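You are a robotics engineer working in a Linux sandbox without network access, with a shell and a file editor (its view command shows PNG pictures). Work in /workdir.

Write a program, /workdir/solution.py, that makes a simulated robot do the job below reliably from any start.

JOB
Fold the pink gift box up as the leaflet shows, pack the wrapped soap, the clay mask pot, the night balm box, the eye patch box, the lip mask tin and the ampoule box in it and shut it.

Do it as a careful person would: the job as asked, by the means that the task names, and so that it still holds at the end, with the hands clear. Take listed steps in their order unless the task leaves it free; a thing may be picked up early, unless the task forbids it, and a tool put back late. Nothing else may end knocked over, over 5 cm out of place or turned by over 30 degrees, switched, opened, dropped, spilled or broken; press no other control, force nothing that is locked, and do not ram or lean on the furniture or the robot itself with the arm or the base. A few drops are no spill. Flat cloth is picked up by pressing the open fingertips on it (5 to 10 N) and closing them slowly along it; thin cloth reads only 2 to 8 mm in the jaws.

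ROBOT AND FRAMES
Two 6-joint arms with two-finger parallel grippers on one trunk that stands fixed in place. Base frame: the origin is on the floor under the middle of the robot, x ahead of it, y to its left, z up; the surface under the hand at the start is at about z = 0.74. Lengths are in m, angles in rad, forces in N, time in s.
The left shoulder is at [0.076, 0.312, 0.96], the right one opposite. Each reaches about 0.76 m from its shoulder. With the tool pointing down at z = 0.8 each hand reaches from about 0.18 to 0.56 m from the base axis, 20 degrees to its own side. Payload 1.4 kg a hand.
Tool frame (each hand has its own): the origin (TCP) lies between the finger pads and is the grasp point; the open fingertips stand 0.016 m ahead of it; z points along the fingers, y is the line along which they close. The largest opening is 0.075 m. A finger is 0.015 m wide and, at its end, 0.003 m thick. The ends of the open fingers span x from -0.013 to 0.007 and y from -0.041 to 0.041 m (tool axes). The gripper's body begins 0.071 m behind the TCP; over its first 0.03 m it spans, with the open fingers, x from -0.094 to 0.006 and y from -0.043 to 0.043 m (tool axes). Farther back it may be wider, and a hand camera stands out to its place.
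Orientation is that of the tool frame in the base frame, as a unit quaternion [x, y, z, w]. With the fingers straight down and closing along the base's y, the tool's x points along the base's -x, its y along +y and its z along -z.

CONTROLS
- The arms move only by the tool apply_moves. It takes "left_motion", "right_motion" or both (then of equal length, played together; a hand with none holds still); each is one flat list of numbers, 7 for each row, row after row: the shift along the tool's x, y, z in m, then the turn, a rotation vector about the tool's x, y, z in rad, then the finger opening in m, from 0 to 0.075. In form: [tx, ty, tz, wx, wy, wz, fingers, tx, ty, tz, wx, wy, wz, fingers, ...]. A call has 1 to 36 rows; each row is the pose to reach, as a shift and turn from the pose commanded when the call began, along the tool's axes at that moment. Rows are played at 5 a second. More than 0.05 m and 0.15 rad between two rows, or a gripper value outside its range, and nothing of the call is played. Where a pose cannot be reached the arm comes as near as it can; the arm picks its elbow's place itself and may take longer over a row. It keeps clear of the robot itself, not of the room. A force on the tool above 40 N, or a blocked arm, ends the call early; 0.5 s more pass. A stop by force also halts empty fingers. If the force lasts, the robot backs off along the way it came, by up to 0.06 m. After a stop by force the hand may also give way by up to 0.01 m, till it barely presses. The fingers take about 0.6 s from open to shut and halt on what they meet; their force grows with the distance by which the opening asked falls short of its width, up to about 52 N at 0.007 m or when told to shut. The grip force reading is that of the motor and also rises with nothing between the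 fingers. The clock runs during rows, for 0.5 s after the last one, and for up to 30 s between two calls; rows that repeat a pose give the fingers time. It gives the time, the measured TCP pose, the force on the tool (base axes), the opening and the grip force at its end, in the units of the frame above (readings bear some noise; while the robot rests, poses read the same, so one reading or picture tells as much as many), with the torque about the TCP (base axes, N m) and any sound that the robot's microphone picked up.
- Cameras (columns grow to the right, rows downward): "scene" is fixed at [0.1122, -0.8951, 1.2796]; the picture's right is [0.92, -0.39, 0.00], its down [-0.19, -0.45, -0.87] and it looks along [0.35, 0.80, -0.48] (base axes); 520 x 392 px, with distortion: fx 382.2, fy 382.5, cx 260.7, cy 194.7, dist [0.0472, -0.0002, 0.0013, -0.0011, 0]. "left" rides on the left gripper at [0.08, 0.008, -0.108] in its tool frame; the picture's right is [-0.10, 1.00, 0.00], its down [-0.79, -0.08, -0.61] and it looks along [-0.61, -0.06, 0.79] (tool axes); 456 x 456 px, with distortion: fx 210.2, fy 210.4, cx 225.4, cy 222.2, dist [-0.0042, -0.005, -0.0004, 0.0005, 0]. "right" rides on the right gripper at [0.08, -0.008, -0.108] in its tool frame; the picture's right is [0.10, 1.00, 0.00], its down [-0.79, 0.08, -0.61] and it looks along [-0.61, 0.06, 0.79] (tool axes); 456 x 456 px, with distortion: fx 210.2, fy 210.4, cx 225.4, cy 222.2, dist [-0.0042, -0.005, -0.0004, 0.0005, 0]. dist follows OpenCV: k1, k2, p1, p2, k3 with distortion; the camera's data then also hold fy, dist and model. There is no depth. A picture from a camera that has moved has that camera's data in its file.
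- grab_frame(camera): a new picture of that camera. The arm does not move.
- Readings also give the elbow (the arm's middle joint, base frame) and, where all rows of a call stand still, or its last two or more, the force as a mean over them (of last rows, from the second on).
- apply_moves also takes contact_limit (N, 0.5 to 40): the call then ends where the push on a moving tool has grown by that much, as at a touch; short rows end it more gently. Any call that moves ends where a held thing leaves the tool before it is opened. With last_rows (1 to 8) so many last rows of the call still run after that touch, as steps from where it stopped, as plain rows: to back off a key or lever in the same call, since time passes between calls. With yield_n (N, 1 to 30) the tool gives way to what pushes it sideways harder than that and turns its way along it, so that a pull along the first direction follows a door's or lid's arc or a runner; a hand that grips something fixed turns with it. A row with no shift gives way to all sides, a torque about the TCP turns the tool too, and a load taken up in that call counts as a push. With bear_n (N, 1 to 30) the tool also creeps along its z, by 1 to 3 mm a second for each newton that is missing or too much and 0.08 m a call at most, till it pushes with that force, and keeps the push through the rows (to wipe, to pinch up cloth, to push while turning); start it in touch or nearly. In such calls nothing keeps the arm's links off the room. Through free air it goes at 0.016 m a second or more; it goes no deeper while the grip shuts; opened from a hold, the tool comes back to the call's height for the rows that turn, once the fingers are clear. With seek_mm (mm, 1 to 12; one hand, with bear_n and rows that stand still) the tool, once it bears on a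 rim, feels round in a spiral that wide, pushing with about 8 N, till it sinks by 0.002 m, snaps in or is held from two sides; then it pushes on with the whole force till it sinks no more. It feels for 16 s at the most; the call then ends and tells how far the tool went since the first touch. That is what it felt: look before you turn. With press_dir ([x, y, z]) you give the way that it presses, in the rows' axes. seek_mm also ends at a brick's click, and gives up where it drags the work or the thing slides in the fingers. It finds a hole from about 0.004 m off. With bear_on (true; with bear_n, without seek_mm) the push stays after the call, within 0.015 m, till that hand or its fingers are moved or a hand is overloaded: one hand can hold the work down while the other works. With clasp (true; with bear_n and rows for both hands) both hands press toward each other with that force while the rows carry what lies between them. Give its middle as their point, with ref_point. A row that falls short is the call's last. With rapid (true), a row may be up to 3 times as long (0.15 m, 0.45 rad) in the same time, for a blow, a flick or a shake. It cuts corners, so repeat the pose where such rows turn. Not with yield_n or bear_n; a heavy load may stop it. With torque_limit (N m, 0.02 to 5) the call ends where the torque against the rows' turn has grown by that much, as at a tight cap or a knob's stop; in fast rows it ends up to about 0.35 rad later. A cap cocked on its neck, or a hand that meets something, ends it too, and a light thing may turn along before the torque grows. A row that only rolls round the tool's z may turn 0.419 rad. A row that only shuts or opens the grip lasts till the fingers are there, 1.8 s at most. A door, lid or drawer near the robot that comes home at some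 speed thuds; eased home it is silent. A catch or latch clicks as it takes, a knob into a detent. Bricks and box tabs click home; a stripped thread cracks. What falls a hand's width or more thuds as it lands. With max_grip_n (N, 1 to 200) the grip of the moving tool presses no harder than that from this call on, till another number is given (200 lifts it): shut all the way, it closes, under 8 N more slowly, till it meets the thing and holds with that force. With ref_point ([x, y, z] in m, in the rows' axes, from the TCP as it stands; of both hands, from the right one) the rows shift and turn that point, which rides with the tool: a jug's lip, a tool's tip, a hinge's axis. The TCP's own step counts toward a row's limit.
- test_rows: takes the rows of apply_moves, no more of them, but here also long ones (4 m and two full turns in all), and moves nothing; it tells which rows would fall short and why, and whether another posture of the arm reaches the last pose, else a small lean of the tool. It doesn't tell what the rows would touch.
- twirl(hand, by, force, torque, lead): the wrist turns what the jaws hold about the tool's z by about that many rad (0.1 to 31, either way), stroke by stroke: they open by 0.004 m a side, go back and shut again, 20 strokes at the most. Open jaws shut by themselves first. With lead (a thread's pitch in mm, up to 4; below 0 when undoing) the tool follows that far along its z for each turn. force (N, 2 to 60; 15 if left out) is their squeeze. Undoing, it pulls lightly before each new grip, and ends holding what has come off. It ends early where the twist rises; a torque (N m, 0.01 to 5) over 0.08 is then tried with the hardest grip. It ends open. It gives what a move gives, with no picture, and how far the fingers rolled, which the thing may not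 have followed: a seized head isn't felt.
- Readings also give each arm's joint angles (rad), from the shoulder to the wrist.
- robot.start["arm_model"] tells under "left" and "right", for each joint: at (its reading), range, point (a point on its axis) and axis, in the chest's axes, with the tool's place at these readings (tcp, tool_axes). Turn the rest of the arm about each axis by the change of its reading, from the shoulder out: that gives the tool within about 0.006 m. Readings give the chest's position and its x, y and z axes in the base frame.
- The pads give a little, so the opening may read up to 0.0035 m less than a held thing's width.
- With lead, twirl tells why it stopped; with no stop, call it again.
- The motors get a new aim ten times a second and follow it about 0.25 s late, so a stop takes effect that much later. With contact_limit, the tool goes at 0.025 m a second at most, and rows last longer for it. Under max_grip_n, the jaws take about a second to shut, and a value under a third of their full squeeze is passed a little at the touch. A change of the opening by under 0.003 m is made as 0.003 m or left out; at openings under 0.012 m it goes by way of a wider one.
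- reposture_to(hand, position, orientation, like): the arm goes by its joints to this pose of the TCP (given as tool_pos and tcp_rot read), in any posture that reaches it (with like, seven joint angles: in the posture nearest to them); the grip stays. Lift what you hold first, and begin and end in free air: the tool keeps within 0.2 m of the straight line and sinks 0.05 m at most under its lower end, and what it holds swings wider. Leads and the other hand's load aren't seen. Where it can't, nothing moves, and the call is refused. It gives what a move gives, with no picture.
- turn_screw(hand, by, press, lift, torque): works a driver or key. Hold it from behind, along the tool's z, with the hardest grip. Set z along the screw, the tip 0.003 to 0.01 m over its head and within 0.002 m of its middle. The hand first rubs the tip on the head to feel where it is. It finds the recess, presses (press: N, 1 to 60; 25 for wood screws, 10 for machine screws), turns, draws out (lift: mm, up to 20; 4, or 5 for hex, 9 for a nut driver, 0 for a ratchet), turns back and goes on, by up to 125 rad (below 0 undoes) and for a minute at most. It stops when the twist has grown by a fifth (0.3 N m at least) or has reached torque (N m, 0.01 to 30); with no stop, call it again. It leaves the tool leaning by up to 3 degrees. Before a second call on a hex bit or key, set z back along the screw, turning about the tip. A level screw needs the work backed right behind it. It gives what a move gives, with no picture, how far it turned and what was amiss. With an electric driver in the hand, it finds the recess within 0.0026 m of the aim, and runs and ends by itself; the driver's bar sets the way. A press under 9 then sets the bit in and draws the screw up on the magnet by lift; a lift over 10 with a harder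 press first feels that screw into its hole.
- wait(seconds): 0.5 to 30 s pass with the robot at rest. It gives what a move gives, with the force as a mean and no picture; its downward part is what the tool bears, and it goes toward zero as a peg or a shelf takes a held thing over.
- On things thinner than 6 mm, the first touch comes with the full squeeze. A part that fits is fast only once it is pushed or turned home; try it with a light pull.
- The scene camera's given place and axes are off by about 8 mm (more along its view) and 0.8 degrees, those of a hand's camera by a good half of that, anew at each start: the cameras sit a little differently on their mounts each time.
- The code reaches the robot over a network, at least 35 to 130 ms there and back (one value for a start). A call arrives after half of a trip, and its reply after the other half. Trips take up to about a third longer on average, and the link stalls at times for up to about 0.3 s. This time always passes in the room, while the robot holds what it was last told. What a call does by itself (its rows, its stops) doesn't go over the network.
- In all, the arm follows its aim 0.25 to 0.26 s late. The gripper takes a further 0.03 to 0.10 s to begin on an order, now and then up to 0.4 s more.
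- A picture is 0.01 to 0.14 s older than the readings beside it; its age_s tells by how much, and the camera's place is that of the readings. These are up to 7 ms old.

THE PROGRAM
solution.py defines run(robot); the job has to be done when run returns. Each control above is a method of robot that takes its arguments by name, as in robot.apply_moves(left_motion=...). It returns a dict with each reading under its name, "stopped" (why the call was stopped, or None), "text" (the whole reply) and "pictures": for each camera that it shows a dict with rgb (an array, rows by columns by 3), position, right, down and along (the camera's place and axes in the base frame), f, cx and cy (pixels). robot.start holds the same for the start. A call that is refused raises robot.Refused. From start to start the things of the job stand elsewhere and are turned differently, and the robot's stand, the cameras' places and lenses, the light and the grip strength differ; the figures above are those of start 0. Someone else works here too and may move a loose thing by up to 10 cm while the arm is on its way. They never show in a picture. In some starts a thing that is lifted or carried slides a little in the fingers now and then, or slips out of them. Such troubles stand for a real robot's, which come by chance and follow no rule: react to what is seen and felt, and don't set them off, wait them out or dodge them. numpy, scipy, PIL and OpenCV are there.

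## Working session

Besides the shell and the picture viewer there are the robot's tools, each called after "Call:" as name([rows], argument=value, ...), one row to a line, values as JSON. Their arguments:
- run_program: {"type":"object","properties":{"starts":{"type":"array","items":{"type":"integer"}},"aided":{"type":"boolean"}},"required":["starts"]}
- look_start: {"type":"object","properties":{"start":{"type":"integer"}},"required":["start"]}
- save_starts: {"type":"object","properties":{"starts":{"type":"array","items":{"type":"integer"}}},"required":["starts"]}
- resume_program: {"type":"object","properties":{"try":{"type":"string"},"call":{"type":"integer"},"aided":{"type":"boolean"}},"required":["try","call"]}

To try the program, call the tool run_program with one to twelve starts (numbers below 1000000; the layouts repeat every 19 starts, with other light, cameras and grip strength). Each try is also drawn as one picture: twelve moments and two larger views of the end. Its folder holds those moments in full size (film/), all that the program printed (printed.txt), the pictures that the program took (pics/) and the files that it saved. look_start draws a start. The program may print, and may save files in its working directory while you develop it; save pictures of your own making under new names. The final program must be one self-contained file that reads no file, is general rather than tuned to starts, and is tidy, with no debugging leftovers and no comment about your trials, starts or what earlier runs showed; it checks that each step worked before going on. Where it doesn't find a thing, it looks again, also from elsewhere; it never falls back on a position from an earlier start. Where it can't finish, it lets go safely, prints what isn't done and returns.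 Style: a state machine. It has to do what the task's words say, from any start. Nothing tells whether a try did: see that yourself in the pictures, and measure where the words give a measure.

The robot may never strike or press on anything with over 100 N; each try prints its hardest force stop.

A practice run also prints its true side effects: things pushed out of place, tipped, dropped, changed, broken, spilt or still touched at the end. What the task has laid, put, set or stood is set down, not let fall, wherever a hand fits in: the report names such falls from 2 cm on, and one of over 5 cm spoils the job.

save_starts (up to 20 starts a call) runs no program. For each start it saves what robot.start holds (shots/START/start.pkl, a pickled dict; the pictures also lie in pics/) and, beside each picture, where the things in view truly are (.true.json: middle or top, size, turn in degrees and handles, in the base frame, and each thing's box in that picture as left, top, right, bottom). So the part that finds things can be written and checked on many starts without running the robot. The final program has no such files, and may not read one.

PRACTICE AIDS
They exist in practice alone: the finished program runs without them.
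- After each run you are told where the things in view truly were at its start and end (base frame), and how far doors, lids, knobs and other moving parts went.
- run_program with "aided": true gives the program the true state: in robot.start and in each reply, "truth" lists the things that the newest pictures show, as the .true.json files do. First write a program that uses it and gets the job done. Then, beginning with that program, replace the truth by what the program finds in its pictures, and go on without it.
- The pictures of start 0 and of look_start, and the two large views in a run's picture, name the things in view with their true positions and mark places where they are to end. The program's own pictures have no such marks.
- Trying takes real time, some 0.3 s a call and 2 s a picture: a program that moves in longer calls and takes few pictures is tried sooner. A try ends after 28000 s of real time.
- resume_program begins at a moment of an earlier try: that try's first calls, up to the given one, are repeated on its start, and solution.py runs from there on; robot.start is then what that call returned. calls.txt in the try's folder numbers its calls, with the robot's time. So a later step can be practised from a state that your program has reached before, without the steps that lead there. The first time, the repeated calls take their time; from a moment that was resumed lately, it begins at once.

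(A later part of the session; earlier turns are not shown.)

```bash
cd /workdir; cat dev/p1_core.py dev/p2_box.py
```

```text
import math

import cv2
import numpy as np
from scipy.linalg import block_diag
from scipy.spatial.transform import Rotation

HANDS = ("left", "right")
UP = np.array([0.0, 0.0, 1.0])
OPEN = 0.075
TIP = np.array([0.0, 0.0, 0.016])       # end of the shut fingers, tool frame


# ---------------------------------------------------------------- geometry

def unit(v):
    v = np.asarray(v, float)
    return v / np.linalg.norm(v)


def turn(axis, angle):
    """Rotation matrix about a unit axis."""
    x, y, z = axis
    c, s = math.cos(angle), math.sin(angle)
    k = 1 - c
    return np.array([[c + x * x * k, x * y * k - z * s, x * z * k + y * s],
                     [y * x * k + z * s, c + y * y * k, y * z * k - x * s],
                     [z * x * k - y * s, z * y * k + x * s, c + z * z * k]])


def rot_exp(w):
    angle = math.sqrt(w[0] ** 2 + w[1] ** 2 + w[2] ** 2)
    return np.eye(3) if angle < 1e-12 else turn(np.asarray(w) / angle, angle)


def rot_log(R):
    w = 0.5 * np.array([R[2, 1] - R[1, 2], R[0, 2] - R[2, 0], R[1, 0] - R[0, 1]])
    s, c = math.sqrt(w @ w), 0.5 * (R[0, 0] + R[1, 1] + R[2, 2] - 1)
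    if c < -0.99:
        return Rotation.from_matrix(R).as_rotvec()
    return w if s < 1e-9 else w * (math.atan2(s, c) / s)


def pose(R=None, p=(0.0, 0.0, 0.0)):
    T = np.eye(4)
    if R is not None:
        T[:3, :3] = R
    T[:3, 3] = p
    return T


def inverse(T):
    return pose(T[:3, :3].T, -T[:3, :3].T @ T[:3, 3])


def carry(T, points):
    return np.asarray(points, float) @ T[:3, :3].T + T[:3, 3]


def shifted(T, way):
    return pose(T[:3, :3], T[:3, 3] + way)


def twisted(T, twist, pivot):
    """A pose shifted by twist[:3] and turned by twist[3:] about a pivot."""
    R = rot_exp(twist[3:])
    return pose(R, pivot - R @ pivot + twist[:3]) @ T


def blend(A, B, t):
    R = A[:3, :3] @ rot_exp(t * rot_log(A[:3, :3].T @ B[:3, :3]))
    return pose(R, A[:3, 3] + t * (B[:3, 3] - A[:3, 3]))


def apart(A, B):
    """Distance and angle between two poses."""
    return (float(np.linalg.norm(A[:3, 3] - B[:3, 3])),
            float(np.linalg.norm(rot_log(A[:3, :3].T @ B[:3, :3]))))


def axes(z, x):
    """Tool axes with the fingers along z and the camera side towards x."""
    z = unit(z)
    x = unit(np.asarray(x, float) - z * (z @ x))
    return np.column_stack([x, np.cross(z, x), z])


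def tool_at(point, R, contact=TIP):
    """Tool pose that puts a point of the tool at a place."""
    return pose(R, np.asarray(point, float) - R @ contact)


class Kinematics:
    """Forward and inverse kinematics of one arm, from the robot's own arm model."""
    JOINTS = [0, 1, 3, 4, 5, 6]

    def __init__(self, start, hand):
        model = start["arm_model"][hand]
        chest = np.array(start["chest position"])
        self.q0 = np.array(model["at"])[self.JOINTS]
        self.range = np.array(model["range"])[self.JOINTS]
        self.point = np.array(model["point"])[self.JOINTS] + chest
        self.axis = np.array([unit(model["axis"][j]) for j in self.JOINTS])
        R = Rotation.from_matrix(np.array(model["tool_axes"]).T).as_matrix()
        self.home = pose(R, np.array(model["tcp"]) + chest)

    def chain(self, q):
        """Tool pose, and the axis and a point of each joint."""
        R, t = np.eye(3), np.zeros(3)
        axis, point = np.empty((6, 3)), np.empty((6, 3))
        for j in range(6):
            axis[j], point[j] = R @ self.axis[j], R @ self.point[j] + t
            R = R @ turn(self.axis[j], q[j] - self.q0[j])
            t = point[j] - R @ self.point[j]
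        return pose(R, t) @ self.home, axis, point

    def forward(self, q):
        return self.chain(q)[0]

    def jacobian(self, q):
        T, axis, point = self.chain(q)
        return T, np.vstack([np.cross(axis, T[:3, 3] - point).T, axis.T])

    def solve(self, goal, q):
        """Joint angles near q for a pose, and by how much they miss it."""
        q = np.array(q, float)
        for _ in range(40):
            T, J = self.jacobian(q)
            miss = np.r_[goal[:3, 3] - T[:3, 3], 0.2 * rot_log(goal[:3, :3] @ T[:3, :3].T)]
            if np.abs(miss).max() < 2e-5:
                break
            J[3:] *= 0.2
            step = np.linalg.solve(J.T @ J + 2e-5 * np.eye(6), J.T @ miss)
            q = np.clip(q + step / max(1.0, np.abs(step).max() / 0.4),
                        self.range[:, 0], self.range[:, 1])
        return q, float(np.linalg.norm(miss))


# ---------------------------------------------------------------- the box

TABLE = 0.74
CARD = 0.0015                           # thickness of the card
MID = 0.00085                           # height of the creases over the table


class Panel:
    """A flat part of the blank. Measures are in mm in the flat blank: u across the
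    sides, v towards the front wall, from the middle of the floor."""

    def __init__(self, parent, hinge, out, outline):
        self.parent = parent
        self.hinge = np.array([*hinge, 0.0]) / 1000
        self.out = np.array([*out, 0.0])
        self.axis = np.cross(self.out, UP)
        corners = np.array([[u, v, 0.0] for u, v in outline]) / 1000
        sides = np.roll(corners, -1, 0) - corners
        if np.cross(sides[0], sides[1])[2] < 0:
            corners = corners[::-1]
            sides = np.roll(corners, -1, 0) - corners
        self.corners = corners
        self.normals = np.array([unit(np.cross(s, UP)) for s in sides])
        self.limits = (self.normals * corners).sum(1)
        self.length = float(((corners - self.hinge) @ self.out).max())


def both_ways(half):
    return half + [(-u, v) for u, v in half[::-1]]


def blank_panels():
    panels = {
        "floor": Panel(None, (0, 0), (1, 0), both_ways([(96, -74.5), (96, 74.5)])),
        "front": Panel("floor", (0, 74.5), (0, 1), both_ways([(95.5, 74.5), (95.5, 126.5)])),
        "top": Panel("front", (0, 126.5), (0, 1), both_ways([(95.5, 126.5), (95.5, 131.3)])),
        "inner": Panel("top", (0, 131.3), (0, 1), both_ways([(93, 131.3), (93, 182.7)])),
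        "back": Panel("floor", (0, -74.5), (0, -1), both_ways([(95.5, -126.5), (95.5, -74.5)])),
        "lid": Panel("back", (0, -126.5), (0, -1), both_ways([(92.5, -268.5), (92.5, -126.5)])),
        "flap": Panel("lid", (0, -268.5), (0, -1), both_ways([(76.5, -313.5), (87.6, -268.5)])),
    }
    for name, s in (("near", -1), ("far", 1)):
        def mirror(outline):
            return [(s * u, v) for u, v in outline]
        panels[name] = Panel("floor", (s * 96, 0), (s, 0), mirror(
            [(96, -72.2), (148, -72.2), (148, 72.2), (96, 72.2)]))
        panels[name + " front ear"] = Panel(name, (s * 122, 72.2), (0, 1), mirror(
            [(97.6, 72.2), (146.8, 72.2), (146.8, 113), (135.7, 131.5), (97.6, 131.5)]))
        panels[name + " back ear"] = Panel(name, (s * 122, -72.2), (0, -1), mirror(
            [(97.6, -72.2), (146.8, -72.2), (146.8, -110.5), (135.7, -128.8), (97.6, -128.8)]))
        panels[name + " wing"] = Panel("lid", (s * 92.5, -197), (s, 0), mirror(
            [(92.5, -129), (136.2, -179), (136.2, -245.5), (92.5, -263.5)]))
    return panels


PANELS = blank_panels()
CREASES = [name for name in PANELS if name != "floor"]


def lineage(name):
    return [name] + lineage(PANELS[name].parent) if name else []


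CARRIES = {crease: np.array([crease in lineage(name) for name in PANELS]) for crease in CREASES}


class Box:
    """Where the box stands and how far each crease is folded (rad)."""

    def __init__(self, x, y, yaw, folds=None):
        self.x, self.y, self.yaw = x, y, yaw
        self.folds = dict.fromkeys(CREASES, 0.0) | (folds or {})

    def moved(self, x, y, yaw):
        return Box(x, y, yaw, self.folds)

    def turned(self, angle, point):
        """Turned about a point of its own."""
        way = turn(UP, self.yaw) @ (point - turn(UP, angle) @ point)
        return self.moved(self.x + way[0], self.y + way[1], self.yaw + angle)

    def folded(self, folds):
        return Box(self.x, self.y, self.yaw, self.folds | folds)

    def frame(self):
        return pose(turn(UP, self.yaw), [self.x, self.y, TABLE])

    def frames(self):
        """For each panel, the motion from the flat blank to where it is now."""
        frames = {"floor": self.frame() @ pose(p=UP * MID)}
        for name in CREASES:
            panel = PANELS[name]
            R = turn(panel.axis, self.folds[name])
            frames[name] = frames[panel.parent] @ pose(R, panel.hinge - R @ panel.hinge)
        return frames

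    def corners(self):
        return np.vstack([carry(T, PANELS[name].corners) for name, T in self.frames().items()])


def first_hit(frames, origin, rays):
    """Number of the panel that each ray meets first, or -1."""
    nearest, hit = np.full(len(rays), np.inf), np.full(len(rays), -1)
    for k, (name, T) in enumerate(frames.items()):
        panel = PANELS[name]
        start, ways = carry(inverse(T), origin), rays @ T[:3, :3]
        depth = -start[2] / np.where(np.abs(ways[:, 2]) < 1e-9, 1e-9, ways[:, 2])
        inside = ((start + depth[:, None] * ways) @ panel.normals.T <= panel.limits).all(1)
        inside &= (depth > 0) & (depth < nearest)
        nearest[inside], hit[inside] = depth[inside], k
    return hit
```

```bash
cd /workdir; cat dev/p3_see.py dev/p4_know.py
```

```text
# ---------------------------------------------------------------- pictures

PINK = 0.13                             # card is pinker than this, the table and greys are not
PINK_STEP = 0.55                        # from the table to the card
CORNER_SPLITS = np.cumsum([len(panel.corners) for panel in PANELS.values()])[:-1]


class View:
    """A picture with its camera."""

    def __init__(self, picture, camera="scene"):
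        self.camera, self.gain = camera, np.eye(6)      # how the estimated errors move the camera
        R = np.column_stack([picture["right"], picture["down"], picture["along"]])
        self.pose = pose(Rotation.from_matrix(R).as_matrix(), picture["position"])
        self.given = self.pose
        self.pivot = self.pose[:3, 3]       # the point about which the pose is in doubt
        self.focal = np.array([picture["f"], picture.get("fy", picture["f"])])
        self.centre = np.array([picture["cx"], picture["cy"]])
        self.dist = np.array(picture.get("dist", np.zeros(5)), float)
        self.rgb = np.asarray(picture["rgb"])[..., :3]
        logs = np.log(cv2.GaussianBlur(self.rgb.astype(np.float32), (0, 0), 0.7) + 4)
        self.light = logs.mean(2)
        self.pink = logs[..., 0] + logs[..., 2] - 2 * logs[..., 1]
        self.free = np.ones(self.light.shape, np.float32)   # 0 where the robot is in the way
        self.votes = None

    def hide(self, points, margin):
        """Leave out the part of the picture that a convex body covers."""
        hull = cv2.convexHull(self.project(points).round().astype(np.int32))
        cv2.fillConvexPoly(self.free, hull, 0)
        cv2.polylines(self.free, [hull], True, 0, 2 * margin)

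    def project(self, points):
        local = (np.asarray(points, float) - self.pose[:3, 3]) @ self.pose[:3, :3]
        depth = np.maximum(local[..., 2], 0.01)
        x, y = local[..., 0] / depth, local[..., 1] / depth
        k1, k2, p1, p2, _ = self.dist
        r2 = np.minimum(x * x + y * y, 2.5)
        grow = 1 + k1 * r2 + k2 * r2 * r2
        bent = np.stack([x * grow + 2 * p1 * x * y + p2 * (r2 + 2 * x * x),
                         y * grow + 2 * p2 * x * y + p1 * (r2 + 2 * y * y)], -1)
        return bent * self.focal + self.centre

    def rays(self, pixels):
        (fx, fy), (cx, cy) = self.focal, self.centre
        flat = cv2.undistortPoints(np.asarray(pixels, float).reshape(-1, 1, 2),
                                   np.array([[fx, 0, cx], [0, fy, cy], [0, 0, 1]]), self.dist)
        return np.c_[flat[:, 0], np.ones(len(flat))] @ self.pose[:3, :3].T

    def slope(self, points, normals):
        """How far each point moves along a picture direction for a step along x, y, z."""
        local = (points - self.pose[:3, 3]) @ self.pose[:3, :3]
        across = normals * self.focal / local[:, 2:]
        along = -(across * local[:, :2]).sum(1) / local[:, 2]
        return np.c_[across, along] @ self.pose[:3, :3].T

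    def cover(self, box):
        """How well the box covers what is pink, and leaves the table bare."""
        if self.votes is None:
            votes = np.interp(self.pink, [-0.15, -0.07, 0.14, 0.24], [-1, -0.3, -0.3, 1])
            self.votes = (votes * self.free)[::2, ::2].astype(np.float32)
        mask = np.zeros(self.votes.shape, np.uint8)
        corners = (self.project(box.corners()) * 4).round().astype(np.int32)
        for polygon in np.split(corners, CORNER_SPLITS):
            cv2.fillConvexPoly(mask, polygon, 1, shift=3)
        return float(self.votes[mask > 0].sum())

    def correct(self, twist):
        self.pose = twisted(self.given, twist, self.pivot)

    @staticmethod
    def read(image, pixels):
        """Values of an image at pixels; 0 outside of it."""
        where = np.asarray(pixels, np.float32)
        flat = where.reshape(-1, 2)
        flat = np.vstack([flat, np.zeros((-len(flat) % 1024 or 1024, 2), np.float32)])
        values = cv2.remap(image, flat.reshape(-1, 1024, 2), None, cv2.INTER_LINEAR)
        return values.ravel()[:where.size // 2].reshape(where.shape[:-1])

    def across(self, image, pixels, normals, offsets):
        """Profiles of an image across edges, smoothed along them."""
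        lines = pixels[:, None] + offsets[None, :, None] * normals[:, None]
        beside = normals[:, None, ::-1] * [1, -1]
        return sum(self.read(image, lines + k * beside) for k in (-1.5, 0, 1.5)) / 3


def spaced(a, b, spacing=0.006):
    count = int(np.linalg.norm(b - a) / spacing)
    return [a + (b - a) * (i + 1) / (count + 1) for i in range(count)]


def blank_marks():
    """Points round each panel, and points on the creases and slits, which show as lines while
    the card is flat there. For each: its panel, the panel across the line or -1, its place in
    the flat blank and its outward direction."""
    names, marks = list(PANELS), []
    for k, (name, panel) in enumerate(PANELS.items()):
        for a, b, n in zip(panel.corners, np.roll(panel.corners, -1, 0), panel.normals):
            marks += [(k, -1, p, n) for p in spaced(a, b)]
            if name not in ("floor", "top", "inner") and n @ panel.out < -0.99:
                marks += [(k, names.index(panel.parent), p, n) for p in spaced(a, b)]
            elif "ear" in name and n[0] * a[0] < -0.09:
                marks += [(k, names.index(name.split()[1]), p + 0.00075 * n, n)
                          for p in spaced(a, b, 0.004)]
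    return [np.array(column) for column in zip(*marks)]


MARKS = blank_marks()


class Edges:
    """The box's edges and lines as a camera should see them."""

    def __init__(self, view, box):
        frames = box.frames()
        owner, other, flat, outward = MARKS
        placed = np.array(list(frames.values()))
        T, line = placed[owner], other >= 0
        points = np.einsum("nij,nj->ni", T[:, :3, :3], flat) + T[:, :3, 3]
        outward, faces = np.einsum("nij,nj->ni", T[:, :3, :3], outward), T[:, :3, 2]
        pixels = view.project(points)
        along = view.project(points + 0.001 * np.cross(faces, outward)) - pixels
        normals = along[:, ::-1] * [1, -1] / (np.linalg.norm(along, axis=1)[:, None] + 1e-9)
        slope = view.slope(points, normals)
        sign = np.where((slope * outward).sum(1) < 0, -1, 1)[:, None]
        normals, slope = normals * sign, slope * sign
        side = np.where(line[:, None], view.pose[:3, 3] - points, slope)
        points = points + 0.5 * CARD * faces * np.sign((side * faces).sum(1))[:, None]
        seen = ((view.read(view.free, pixels) > 0.99) & (np.linalg.norm(along, axis=1) > 0.08)
                & ((points - view.pose[:3, 3]) @ view.pose[:3, 2] > 0.03)
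                & (~line | (np.abs(T - placed[other]).max((1, 2)) < 0.08)))
        owner, other, line = owner[seen], other[seen], line[seen]
        points, pixels, normals = points[seen], pixels[seen], normals[seen]
        inner, outer, beyond = (
            first_hit(frames, view.pose[:3, 3], view.rays(pixels + k * normals))
            if len(pixels) else owner for k in (-1.5, 1.5, 5.0))
        level = (outer >= 0) & (np.abs((placed[outer, :3, 2] * placed[owner, :3, 2]).sum(1)) > 0.95)
        keep = np.where(line, beyond == other,
                        (inner == owner) & ~level & ((outer < 0) == (beyond < 0)))
        self.owner, self.points, self.normals = owner[keep], points[keep], normals[keep]
        self.line, self.outline = line[keep], (~line & (outer < 0))[keep]
        self.view, self.frames, self.pixels = view, frames, view.project(self.points)

    def strengths(self, reach):
        """How much the picture looks like each edge, at offsets up to reach pixels."""
        view = self.view
        offsets = np.arange(-reach - 4, reach + 4.1, 0.5)
        pink, light, free = (view.across(image, self.pixels, self.normals, offsets)
                             for image in (view.pink, view.light, view.free))
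        count = len(offsets) - 16

        def near(values, first, last):
            return sum(values[:, 8 + k:8 + k + count] for k in range(first, last + 1)) / (
                last - first + 1)
        inside, outside = near(pink, -6, -2), near(pink, 2, 6)
        outline = (near(pink, -4, -1) - near(pink, 1, 4)) / PINK_STEP
        outline *= (inside > PINK) & (outside < PINK)
        outline *= near(light, 2, 6) > near(light, -6, -2) - 0.45
        step = [near(v, -3, -1) - near(v, 1, 3) - (near(v, -6, -4) - near(v, -3, -1)
                + near(v, 1, 3) - near(v, 4, 6)) * 2 / 3 for v in (light, pink)]
        fold = np.minimum(np.hypot(step[0] / 0.2, step[1] / 0.4), 1.2)
        line = np.tanh((near(light, -8, -5) + near(light, 5, 8) - 2 * near(light, -2, 2)) / 0.12)
        on_card = np.minimum(inside, outside) > PINK
        strength = np.where(self.outline[:, None], outline,
                            np.where(self.line[:, None], line, fold) * on_card)
        return offsets[8:-8], strength * (near(free, -8, 8) > 0.99)

    def match(self, reach):
        """For each edge the offset at which the picture shows it, and how surely."""
        offsets, strength = self.strengths(reach)
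        best = np.argmax(strength * np.exp(-0.5 * (offsets / reach) ** 2), 1)
        rows = np.arange(len(best))
        for _ in range(2):
            best = np.clip(best, 1, len(offsets) - 2)
            best += np.argmax([strength[rows, best + k] for k in (-1, 0, 1)], 0) - 1
        best = np.clip(best, 1, len(offsets) - 2)
        a, b, c = (strength[rows, best + k] for k in (-1, 0, 1))
        peak = np.clip(0.5 * (a - c) / np.minimum(a - 2 * b + c, -1e-6), -1, 1)
        sure = np.clip((b - 0.25) / 0.3, 0, 1) * np.where(self.outline, 1.0, 0.5)
        return offsets[best] + 0.5 * peak, sure

    def evidence(self):
        """How well the edges are borne out where they are expected."""
        best = np.clip(self.strengths(2)[1].max(1, initial=0), 0, 1)
        return float((best - 0.3)[~self.line].sum())

    def slopes(self, box, creases):
        """How the edges move in the picture with the box's x, y, yaw and creases,
        and with the camera."""
        slope = self.view.slope(self.points, self.normals)
        columns = [slope[:, 0], slope[:, 1],
                   np.cross(self.points - [box.x, box.y, 0], slope)[:, 2]]
        for name in creases:
            T, panel = self.frames[name], PANELS[name]
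            moves = CARRIES[name][self.owner]
            lever = np.cross(self.points - carry(T, panel.hinge), slope)
            columns.append(moves * (lever @ (T[:3, :3] @ panel.axis)))
        return np.column_stack(columns), -np.c_[slope, np.cross(self.points - self.view.pivot, slope)]


def robust_step(J, miss, sure, prior, offset, reach):
    """Least-squares step that heeds stray matches less and less."""
    step = np.zeros(len(prior))
    for scale in np.geomspace(reach, max(0.2 * reach, 0.7), 5):
        weight = sure / (1 + ((miss - J @ step) / scale) ** 2) ** 2
        normal = (J.T * weight) @ J + prior
        step = np.linalg.solve(normal, J.T @ (weight * miss) - prior @ offset)
    return step, normal, weight


def finger_outline(width):
    """The fingers' outline as the hand's camera sees it: points in the tool frame, the
    direction of the outline there, and on which side the background is."""
    outer, inner = np.arange(0.009, -0.05, -0.004), np.arange(0.009, -0.03, -0.004)
    thick = np.interp(-outer, [-0.0098, 0.0135, 0.05], [0.002, 0.0061, 0.0211])
    pad = np.interp(-inner, [-0.0098, 0.002, 0.03], [-0.0004, -0.0002, 0.0017])
    lines, sides = [], []
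    for s in (1, -1):
        lines += [np.c_[np.full(len(outer), 0.007), s * (width / 2 + thick), outer],
                  np.c_[0.93 * inner - 0.0163, s * (width / 2 + pad), inner]]
        sides += [s] * len(outer) + [-s] * len(inner)
    return np.vstack(lines), np.vstack([np.gradient(a, axis=0) for a in lines]), np.array(sides)


def fit_mount(picture, tool, width):
    """How the camera truly sits on the hand, from the fingers in its picture: a twist in the
    tool frame, and the share of their outline that was found."""
    view = View(picture)
    view.pose = view.given = inverse(tool) @ view.pose
    view.pivot = view.given[:3, 3]
    bright = np.exp(view.light / 2)
    points, along, sides = finger_outline(width)
    prior, twist = np.diag(np.repeat([0.004, 0.007], 3) ** -2.0), np.zeros(6)
    for reach in (18, 10, 6, 3, 3):
        pixels = view.project(points)
        normals = (view.project(points + 0.1 * along) - pixels)[:, ::-1] * [1, -1]
        normals *= (np.sign(normals[:, 0]) * sides / np.linalg.norm(normals, axis=1))[:, None]
        offsets = np.arange(-reach - 2, reach + 2.1, 0.25)
        line = view.across(bright, pixels, normals, offsets)
        rise = line[:, 16:] + line[:, 12:-4] - line[:, 4:-12] - line[:, :-16]
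        slope = view.slope(points, normals)
        step, _, weight = robust_step(
            -np.c_[slope, np.cross(points - view.pivot, slope)], offsets[8:-8][rise.argmax(1)],
            np.clip(rise.max(1) / 3 - 0.3, 0, 1), prior, twist, reach)
        twist += step
        view.correct(twist)
    return twist, float(weight.mean())


def hide_gripper(view, tool, width):
    """Leave a hand's own gripper out of its camera's picture."""
    for s in (1, -1):
        finger = np.array([[0.007, 0.002, 0.016], [-0.004, -0.001, 0.016], [0.007, 0.024, -0.056],
                           [-0.05, 0.0, -0.035], [0.007, 0.0, -0.056]])
        view.hide(carry(tool, (finger + [0, width / 2, 0]) * [1, s, 1]), 4)
    view.hide(carry(tool, [[0.007, y, z] for y in (-0.2, 0.2) for z in (-0.055, -0.13)]), 4)


# ---------------------------------------------------------------- what is known

SLOT = {name: k for k, name in enumerate(["x", "y", "yaw"] + CREASES)}
OWN = len(SLOT)
ERRORS = {"left": slice(OWN, OWN + 9), "right": slice(OWN + 9, OWN + 18),
          "scene": slice(OWN + 18, OWN + 24)}
VIEW_DOUBT = np.repeat([0.0012, 0.005], 3)      # what is left of a camera's error in each picture


def choices(step=4.0, **ranges):
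    """All the ways that creases may stand, from ranges in degrees."""
    found = [{}]
    for name, (low, high) in ranges.items():
        angles = np.radians(np.linspace(low, high, int((high - low) / step) + 2))
        found = [folds | {name.replace("_", " "): angle} for folds in found for angle in angles]
    return found


class Estimate:
    """The box's place and creases, each arm's errors (offsets of its joints and its base) and
    the error of the scene camera's pose, with their covariance."""

    def __init__(self):
        arm = np.diag(np.r_[np.radians([0.5, 0.4, 0.4, 3.0, 1.8, 1.8]), 0.004, 0.004, 0.004])
        arm[6, 3] = 0.25 * arm[3, 3]        # the wrist's offset is made up for at the base
        self.mean = np.zeros(OWN + 24)
        self.cov = block_diag(np.eye(3), 1e-5 * np.eye(OWN - 3), arm @ arm.T, arm @ arm.T,
                              np.diag(np.repeat([0.008, 0.014], 3) ** 2))

    @staticmethod
    def box_of(state):
        return Box(*state[:3], dict(zip(CREASES, state[3:OWN])))

    @property
    def box(self):
        return self.box_of(self.mean)

    def angle(self, crease):
        return math.degrees(self.mean[SLOT[crease]])

    def doubt(self, name):
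        return math.sqrt(self.cov[SLOT[name], SLOT[name]])

    def assume(self, name, value, doubt):
        k = SLOT[name]
        self.cov[k], self.cov[:, k] = 0, 0
        self.mean[k], self.cov[k, k] = value, doubt ** 2

    def loosen(self, doubt, *names):
        for name in names:
            self.cov[SLOT[name], SLOT[name]] += doubt ** 2

    def place(self, box, doubt):
        for name, value, scale in (("x", box.x, 1), ("y", box.y, 1), ("yaw", box.yaw, 5)):
            self.assume(name, value, scale * doubt)

    @staticmethod
    def arm_gain(J):
        """How an arm's errors move its tool."""
        return np.c_[J, np.eye(6)[:, :3]]

    def arm_error(self, hand, J):
        return self.arm_gain(J) @ self.mean[ERRORS[hand]]

    def search(self, views, box, reach, groups=()):
        """Slide and turn the box, and try the creases' choices, till it covers the pink best."""
        def cover(box):
            return sum(view.cover(box) for view in views)
        for step in np.geomspace(max(reach / 2, 0.004), 0.002, 4):
            for group in groups if step > 0.003 else ():
                box = max((box.folded(folds) for folds in group), key=cover)
            best = cover(box)
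            for _ in range(8):
                moves = [box.moved(box.x + dx, box.y + dy, box.yaw + 6 * da) for dx, dy, da
                         in step * np.vstack([np.eye(3), -np.eye(3)])]
                moves += [box.turned(side * 6 * step, [0, v, 0])
                          for side in (1, -1) for v in (0.12, -0.15)]
                scores = [cover(moved) for moved in moves]
                if max(scores) <= best:
                    break
                box, best = moves[int(np.argmax(scores))], max(scores)
        return box

    def refine(self, views, state, reaches, without=()):
        """Fit everything to the edges in the pictures, from a first guess. It gives the state
        with each view's own error, its information, and each view's matches."""
        size = len(self.mean)
        prior = block_diag(np.linalg.inv(self.cov), *[np.diag(VIEW_DOUBT ** -2.0)] * len(views))
        centre = np.r_[self.mean, np.zeros(6 * len(views))]
        state = np.r_[state, centre[len(state):]]
        left_out = sum((CARRIES[name] for name in without), np.zeros(len(PANELS), int)) > 0
        gains = [np.zeros((6, len(state))) for _ in views]
        for k, (view, gain) in enumerate(zip(views, gains)):
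            gain[:, ERRORS[view.camera]] = view.gain
            gain[:, size + 6 * k:size + 6 * k + 6] = np.eye(6)
        for reach in reaches:
            box, rows, misses, weights, edges = self.box_of(state), [], [], [], []
            for view, gain in zip(views, gains):
                view.correct(gain @ state)
                seen = Edges(view, box)
                miss, sure = seen.match(reach)
                own, camera = seen.slopes(box, CREASES)
                row = camera @ gain
                row[:, :OWN] = own
                rows.append(row)
                misses.append(miss)
                weights.append(0.5 * sure * ~left_out[seen.owner] * (~seen.line | (reach < 9)))
                edges.append(seen)
            step, information, weight = robust_step(
                np.vstack(rows), np.concatenate(misses), np.concatenate(weights),
                prior, state - centre, reach)
            state = state + step
        for view, gain in zip(views, gains):
            view.correct(gain @ state)
        found = 2 * weight[np.concatenate([seen.outline for seen in edges])]
        return state, information, found

    def update(self, views, groups=()):
        """Take in new pictures; each group lists the ways that some creases may stand now.
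        It tells whether the pictures bear the box out, and only then keeps what they show."""
        for view in views:
            view.correct(view.gain @ self.mean[ERRORS[view.camera]])
        box = self.search(views, self.box, 2 * self.doubt("x"), groups)
        loose = [name for group in groups for name in group[0]]
        for name in loose:
            self.assume(name, box.folds[name], 0.15)
        state = np.r_[box.x, box.y, box.yaw, self.mean[3:]]
        unsure = any(np.diag(self.cov)[ERRORS[view.camera]][3] > 4e-4 for view in views)
        state = self.refine(views, state, (24, 17, 12, 8, 5) if unsure else (10, 7, 5), loose)[0]
        for group in groups:
            box = self.box_of(state)
            boxes = sorted((box.folded(folds) for folds in group),
                           key=lambda box: -sum(view.cover(box) for view in views))[:40]
            box = max(boxes, key=lambda box: sum(
                Edges(view, box).evidence() + view.cover(box) / 12 for view in views))
            for name in group[0]:
                state[SLOT[name]] = self.mean[SLOT[name]] = box.folds[name]
        state, information, found = self.refine(views, state, (5, 4, 3, 3))
        self.agreement = found.sum() / (len(found) + 10)
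        if self.agreement < 0.4:
            return False
        size = len(self.mean)
        self.mean, self.cov = state[:size], np.linalg.inv(information)[:size, :size]
        return True

    def find(self, view):
        """Look for the box anywhere on the table, in the scene picture."""
        view.correct(self.mean[ERRORS["scene"]])
        x, y = np.meshgrid(np.arange(0.1, 0.85, 0.005), np.arange(-0.8, 0.5, 0.005))
        pink = view.read(view.pink, view.project(np.stack([x, y, np.full(x.shape, TABLE)], -1)))
        count, labels, stats, _ = cv2.connectedComponentsWithStats(
            cv2.erode((pink > 0.2).astype(np.uint8), np.ones((3, 3))))
        if count < 2:
            return False
        blob = labels == 1 + np.argmax(stats[1:, cv2.CC_STAT_AREA])
        middle = self.box.moved(0, 0, 0).corners().mean(0)
        boxes = []
        for yaw in np.radians(np.arange(-180, 180, 15)):
            off = turn(UP, yaw) @ middle
            boxes.append(self.box.moved(x[blob].mean() - off[0], y[blob].mean() - off[1], yaw))
        boxes = sorted(boxes, key=view.cover)[-8:]
        self.place(max((self.search([view], box, 0.05) for box in boxes), key=view.cover), 0.02)
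        return True
```

```bash
cd /workdir; cat dev/p5_arm.py dev/p6_rig.py dev/x_dev.py dev/y.sh dev/last.sh dev/lib.py
```

```text
# ---------------------------------------------------------------- the arms

STIFFNESS = np.array([180.0, 330.0, 160.0, 20.0, 10.0, 10.0])      # of the joints, N m per rad
ELBOW_RANGE = (0.6, 2.78)
SLAB = 0.185                            # low down, the hands keep ahead of the robot's base plate
BULK = np.array([[0.08, 0.0, -0.108], [-0.04, 0.05, -0.085], [-0.04, -0.05, -0.085],
                 [-0.04, 0.0, -0.17]])  # camera, ends of the fingers' rail and wrist


class Trouble(Exception):
    """A step can't be done as it was planned."""


class Arm:
    """Moves one hand along true tool poses."""

    def __init__(self, rig, hand):
        self.rig, self.hand = rig, hand
        self.kin = Kinematics(rig.robot.start, hand)
        self.aim = self.kin.home            # commanded pose, as the motors see it
        self.width = OPEN                   # commanded opening
        self.goal = self.kin.home           # true pose that was last asked for
        self.trim = np.zeros(3)             # makes up for the joints' friction and sag
        self.mounts = []                    # fits of how the camera sits on the hand

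    def get(self, name):
        return self.rig.reading[f"{self.hand}_{name}"]

    def joints(self):
        return np.array(self.get("joint angles"))[Kinematics.JOINTS]

    def read_pose(self):
        return pose(Rotation.from_quat(self.get("tcp_rot")).as_matrix(), self.get("tool_pos"))

    def error(self, q):
        """Twist from the pose that the motors tell to the true one."""
        return self.rig.estimate.arm_error(self.hand, self.kin.jacobian(q)[1])

    def tool(self):
        T = self.read_pose()
        return twisted(T, self.error(self.joints()), T[:3, 3])

    def view(self, picture):
        """A picture of this hand's camera, placed as well as the fingers in it tell."""
        tool, width = self.read_pose(), self.get("gripper_width")
        if len(self.mounts) < 8:
            twist, share = fit_mount(picture, tool, width)
            if share > 0.7:
                self.mounts.append(twist)
        view = View(picture, self.hand)
        seat = inverse(tool) @ view.pose
        if self.mounts:
            seat = twisted(seat, np.median(self.mounts, 0), seat[:3, 3])
        view.pose = view.given = tool @ seat
        view.pivot, view.gain = tool[:3, 3], Estimate.arm_gain(self.kin.jacobian(self.joints())[1])
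        hide_gripper(view, tool, width)
        return view

    def posture(self, T):
        """Joint angles for a pose, as near as the arm gets, and by how much they miss it."""
        out = T[:3, 3] - 0.19 * T[:3, 2] - self.kin.point[0]
        heading = math.atan2(out[1], out[0])
        side = turn(UP, -heading) @ T[:3, 1]
        return self.kin.solve(T, [heading, 0.5, 1.8, 0.8, 1.57, math.atan2(side[0], side[1])])

    def fits(self, T, q, miss):
        """Whether the arm can take a pose with room to spare."""
        low, high = self.kin.range.T
        return (miss < 0.001 and ELBOW_RANGE[0] < q[2] < ELBOW_RANGE[1]
                and np.minimum(q - low, high - q).min() > 0.08
                and all(x > SLAB or z > TABLE + 0.16 for x, _, z in carry(T, BULK)))

    def reaches(self, poses):
        """How many of these poses the arm can take, one after the other."""
        q = None
        for count, T in enumerate(poses):
            q, miss = self.posture(T) if q is None else self.kin.solve(T, q)
            if not self.fits(T, q, miss):
                return count
        return len(poses)

    def pressing(self, T, point, force):
        """The pose to ask for so that the tool stands at T while a force acts on it at a point."""
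        q = self.kin.solve(T, self.joints())[0]
        there, J = self.kin.jacobian(q)
        give = J.T @ np.r_[force, np.cross(point - T[:3, 3], force)] / STIFFNESS
        return self.kin.forward(q - give) @ inverse(there) @ T

    def move(self, *path, width=None, step=0.04, turn_step=0.13, hold=0, **options):
        """Go through poses, each given alone or with a finger opening."""
        self.width = self.width if width is None else width
        rows, q = [], self.joints()
        before, opening = self.aim, self.width
        for item in path or [self.goal]:
            self.goal, self.width = item if isinstance(item, tuple) else (item, self.width)
            q = self.kin.solve(self.goal, q)[0]
            after = twisted(self.goal, np.r_[self.trim, 0, 0, 0] - self.error(q), self.goal[:3, 3])
            count = max(1, math.ceil(max(np.array(apart(before, after)) / [step, turn_step])))
            rows += [(blend(before, after, t), opening + t * (self.width - opening))
                     for t in np.arange(1, count + 1) / count]
            before, opening = after, self.width
        rows += rows[-1:] * hold
        for first in range(0, len(rows), 36):
            if not self.play(rows[first:first + 36], options):
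                return False
        return True

    def play(self, rows, options):
        back, flat = inverse(self.aim), []
        for T, width in rows:
            D = back @ T
            flat += [*D[:3, 3], *rot_log(D[:3, :3]), min(max(width, 0.0), OPEN)]
        self.rig.call("apply_moves", **{self.hand + "_motion": [float(x) for x in flat]}, **options)
        if self.rig.reading["stopped"]:
            for arm in self.rig.arms.values():
                arm.resume()
            return False
        self.aim = rows[-1][0]
        return True

    def resume(self):
        """After a stop the command is where the hand has got to."""
        self.aim, self.goal, self.trim = self.read_pose(), self.tool(), np.zeros(3)

    def settle(self, within=0.0015):
        """In free air, take out what the tool is off its goal."""
        for _ in range(2):
            miss = self.goal[:3, 3] - self.tool()[:3, 3]
            if np.linalg.norm(miss) > 0.02:
                goal = self.goal
                self.resume()
                self.move(goal, hold=1)
            elif np.linalg.norm(miss) > within:
                self.trim = self.trim + 0.8 * miss
                self.move(hold=1)

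    def travel(self, T, width=None):
        """Go to a pose by the joints, no lower than the way's lower end."""
        start, (end, _) = self.kin.solve(self.goal, self.joints())[0], self.posture(T)
        lowest = min(self.goal[2, 3], T[2, 3])
        path = []
        for t in np.linspace(0, 1, int(np.abs(end - start).max() / 0.11) + 2)[1:]:
            between = self.kin.forward(start + t * (end - start))
            path.append(shifted(between, UP * max(0.0, lowest - between[2, 3])))
        self.trim = np.zeros(3)
        return self.move(*path, width=width, step=0.048, turn_step=0.145, hold=1)


class Rig:
    """The robot with its newest reading, and what it knows of the box."""

    def __init__(self, robot):
        self.robot, self.reading = robot, dict(robot.start)
        self.estimate = Estimate()
        self.arms = {hand: Arm(self, hand) for hand in HANDS}

    def call(self, name, **arguments):
        reply = getattr(self.robot, name)(**arguments)
        self.reading = self.reading | reply
        return reply

    def picture(self, camera):
        return self.call("grab_frame", camera=camera)["pictures"][camera]


# ---- development harness
import pickle, os, copy, time
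np.set_printoptions(linewidth=220,suppress=True,precision=3)
INRUN='runs' in os.getcwd()
LOG=open('log.txt','w') if INRUN else None
ST=int(os.getcwd().split('start')[-1].split('_')[0]) if INRUN else 0
NAMES={'right side':'near','left side':'far','front wall':'front','wall top':'top','inner wall':'inner','back wall':'back','lid':'lid','lid flap':'flap','right lid wing':'near wing','left lid wing':'far wing','right front ear':'near front ear','left front ear':'far front ear','right back ear':'near back ear','left back ear':'far back ear'}
class D:
    n=0; log={}; T={}; fresh=[]; tag=''
def say(*a): print(f'#{D.n}',*a,file=LOG,flush=True)
_call=Rig.call
def _note(rig,r):
    if r.get('truth'): D.fresh=[t['name'].replace('pink gift box ','') for t in r['truth']]
    for t in r.get('truth') or []: D.T[t['name'].replace('pink gift box ','')]=t
    D.log[D.n]=dict(last={k:v for k,v in rig.reading.items() if k not in('pictures','truth','arm_model')},T=dict(D.T),fresh=list(D.fresh),pics=dict(r.get('pictures') or {}),tag=D.tag,aim={h:a.aim for h,a in rig.arms.items()},mem={'tag':D.tag})
def _logged(rig,name,**kw):
    r=_call(rig,name,**kw); D.n+=1; _note(rig,r)
    if r.get('stopped'): say('STOP',r['stopped'][:110])
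    for k,v in r.items():
        if v and ('sound' in k or 'hear' in k): say('SOUND',v)
    return r
Rig.call=_logged
def truebox():
    b=D.T['pink gift box']; return Box(b['centre'][0],b['centre'][1],np.radians((b['yaw']+360)%360-180),{v:np.radians(D.T[k]['now']) for k,v in NAMES.items() if k in D.T})
def short(n): return ''.join(w[0] if i or ' ' in n else w for i,w in enumerate(n.split()))
def truth():
    if 'pink gift box' not in D.T: return ''
    b=D.T['pink gift box']
    return f"[{b['centre'][0]*1000:.0f} {b['centre'][1]*1000:.0f} {(b['centre'][2]-0.741)*1000:.0f} y{(b['yaw']+360)%360-180:.0f} t{b['tilt']}] "+' '.join(f"{short(v)}={D.T[k]['now']:.0f}" for k,v in NAMES.items() if k in D.fresh and abs(D.T[k]['now'])>0.7)
def st(arm,tag=''):
    T=arm.tool(); say(tag,arm.hand[0],'tip',((carry(T,TIP)-[0,0,TABLE])*1000).round().astype(int),'err',((carry(T,TIP)-carry(arm.goal,TIP))*1000).round().astype(int),f"w {arm.get('gripper_width')*1000:.1f} g {arm.get('grip_force'):.0f} F",np.round(arm.get('force')).astype(int),truth())
def snap(rig,extra=None):
    """remember the program's state at this call, for resuming"""
    robot=rig.robot; rig.robot=None; D.log[D.n]['state']=pickle.dumps((rig,extra)); rig.robot=robot; say('SNAP')
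def run(robot):
    extra=None
    if globals().get('RESUME'):
        L=pickle.load(open(f'/workdir/runs/{RESUME[0]}/log.pkl','rb')); D.n=RESUME[1]; e=L[D.n]; D.T=dict(e['T']); D.fresh=e['fresh']
        D.log={0:L[0],D.n:e}; rig,extra=Unpick(e['state']); rig.robot=robot
    else:
        rig=Rig(robot); _note(rig,robot.start); D.log[0]['start']={k:v for k,v in robot.start.items() if k!='pictures'}
    try: main(rig) if extra is None else main(rig,extra)
    except Trouble as e: say('TROUBLE',e)
    finally: pickle.dump(D.log,open('log.pkl','wb'))
import io
class _P(pickle.Pickler):
    def persistent_id(s,o): return o.__name__ if isinstance(o,type) and globals().get(o.__name__) is o and o.__module__==__name__ else None
class _U(pickle.Unpickler):
    def persistent_load(s,i): return globals()[i]
def Pick(o):
    f=io.BytesIO(); _P(f).dump(o); return f.getvalue()
def Unpick(b): return _U(io.BytesIO(b)).load()
def snap(rig,extra=None):
    robot=rig.robot; rig.robot=None; D.log[D.n]['state']=Pick((rig,extra)); rig.robot=robot; say('SNAP')
def lean(heading,tilt,roll=0):
    h=np.radians(heading); t=np.radians(tilt); d=np.array([np.cos(h),np.sin(h),0])
    return axes(d*np.sin(t)-UP*np.cos(t),-d*np.cos(t)-UP*np.sin(t))@turn(UP,np.radians(roll))
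#!/bin/bash
# usage: y.sh < experiment  (all tidy parts + harness + main(rig))
cd /workdir; cat dev/p[1-9]_*.py dev/x_dev.py - > solution.py; python3 -m py_compile solution.py
#!/bin/bash
# print outputs of the last run
cd /workdir; n=$(ls runs | tail -1 | cut -c1-3)
for d in runs/${n}_*; do echo == $d; cut -c1-${1:-230} $d/log.txt | sed 's/ tilt 0 / /' | tail -n ${2:-200}; done
import pickle,json,glob,os,sys,time
for f in sorted(glob.glob('/workdir/dev/p[1-9]_*.py')): exec(compile(open(f).read(),f,'exec'))
np.set_printoptions(linewidth=200,suppress=True,precision=3)
def load(run): return pickle.load(open(f'/workdir/runs/{run}/log.pkl','rb'))
def meas(l,h): return pose(Rotation.from_quat(l[h+'_tcp_rot']).as_matrix(),l[h+'_tool_pos'])
NAMES={'right side':'near','left side':'far','front wall':'front','wall top':'top','inner wall':'inner','back wall':'back','lid':'lid','lid flap':'flap','right lid wing':'near wing','left lid wing':'far wing','right front ear':'near front ear','left front ear':'far front ear','right back ear':'near back ear','left back ear':'far back ear'}
def truebox(T):
    b=T['pink gift box']; return Box(b['centre'][0],b['centre'][1],np.radians((b['yaw']+360)%360-180),{v:np.radians(T[k]['now']) for k,v in NAMES.items() if k in T})
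def draw(view,box,scale=2,reach=3,gamma=0.6):
    im=cv2.resize((255*(view.rgb[...,::-1]/255.)**gamma).astype(np.uint8),None,fx=scale,fy=scale,interpolation=cv2.INTER_CUBIC)
    e=Edges(view,box); m,s=e.match(reach)
    for p,o,l,k in zip(e.pixels,e.outline,e.line,s):
        cv2.circle(im,tuple(int(v) for v in ((p+0.5)*scale-0.5).round()),1,((0,255,0) if o else (255,0,0) if l else (255,255,0)) if k>0.2 else (0,0,255),-1)
    return im
def sheet(ims,cols,out='/workdir/v/a.png'):
    H=max(i.shape[0] for i in ims);W=max(i.shape[1] for i in ims)
    ims=[cv2.copyMakeBorder(i,0,H-i.shape[0],0,W-i.shape[1],0) for i in ims]
    while len(ims)%cols: ims.append(np.zeros_like(ims[0]))
    cv2.imwrite(out,np.vstack([np.hstack(ims[r:r+cols]) for r in range(0,len(ims),cols)]))
def truth(k):
    T={}
    for f in glob.glob(f'/workdir/shots/{k}/pics/*.true.json'):
        d=json.load(open(f)); d=d if isinstance(d,list) else d.get('things',d)
        for t in d: T[t['name'].replace('pink gift box ','')]=t
    return T
def start(k): return pickle.load(open(f'/workdir/shots/{k}/start.pkl','rb'))
```

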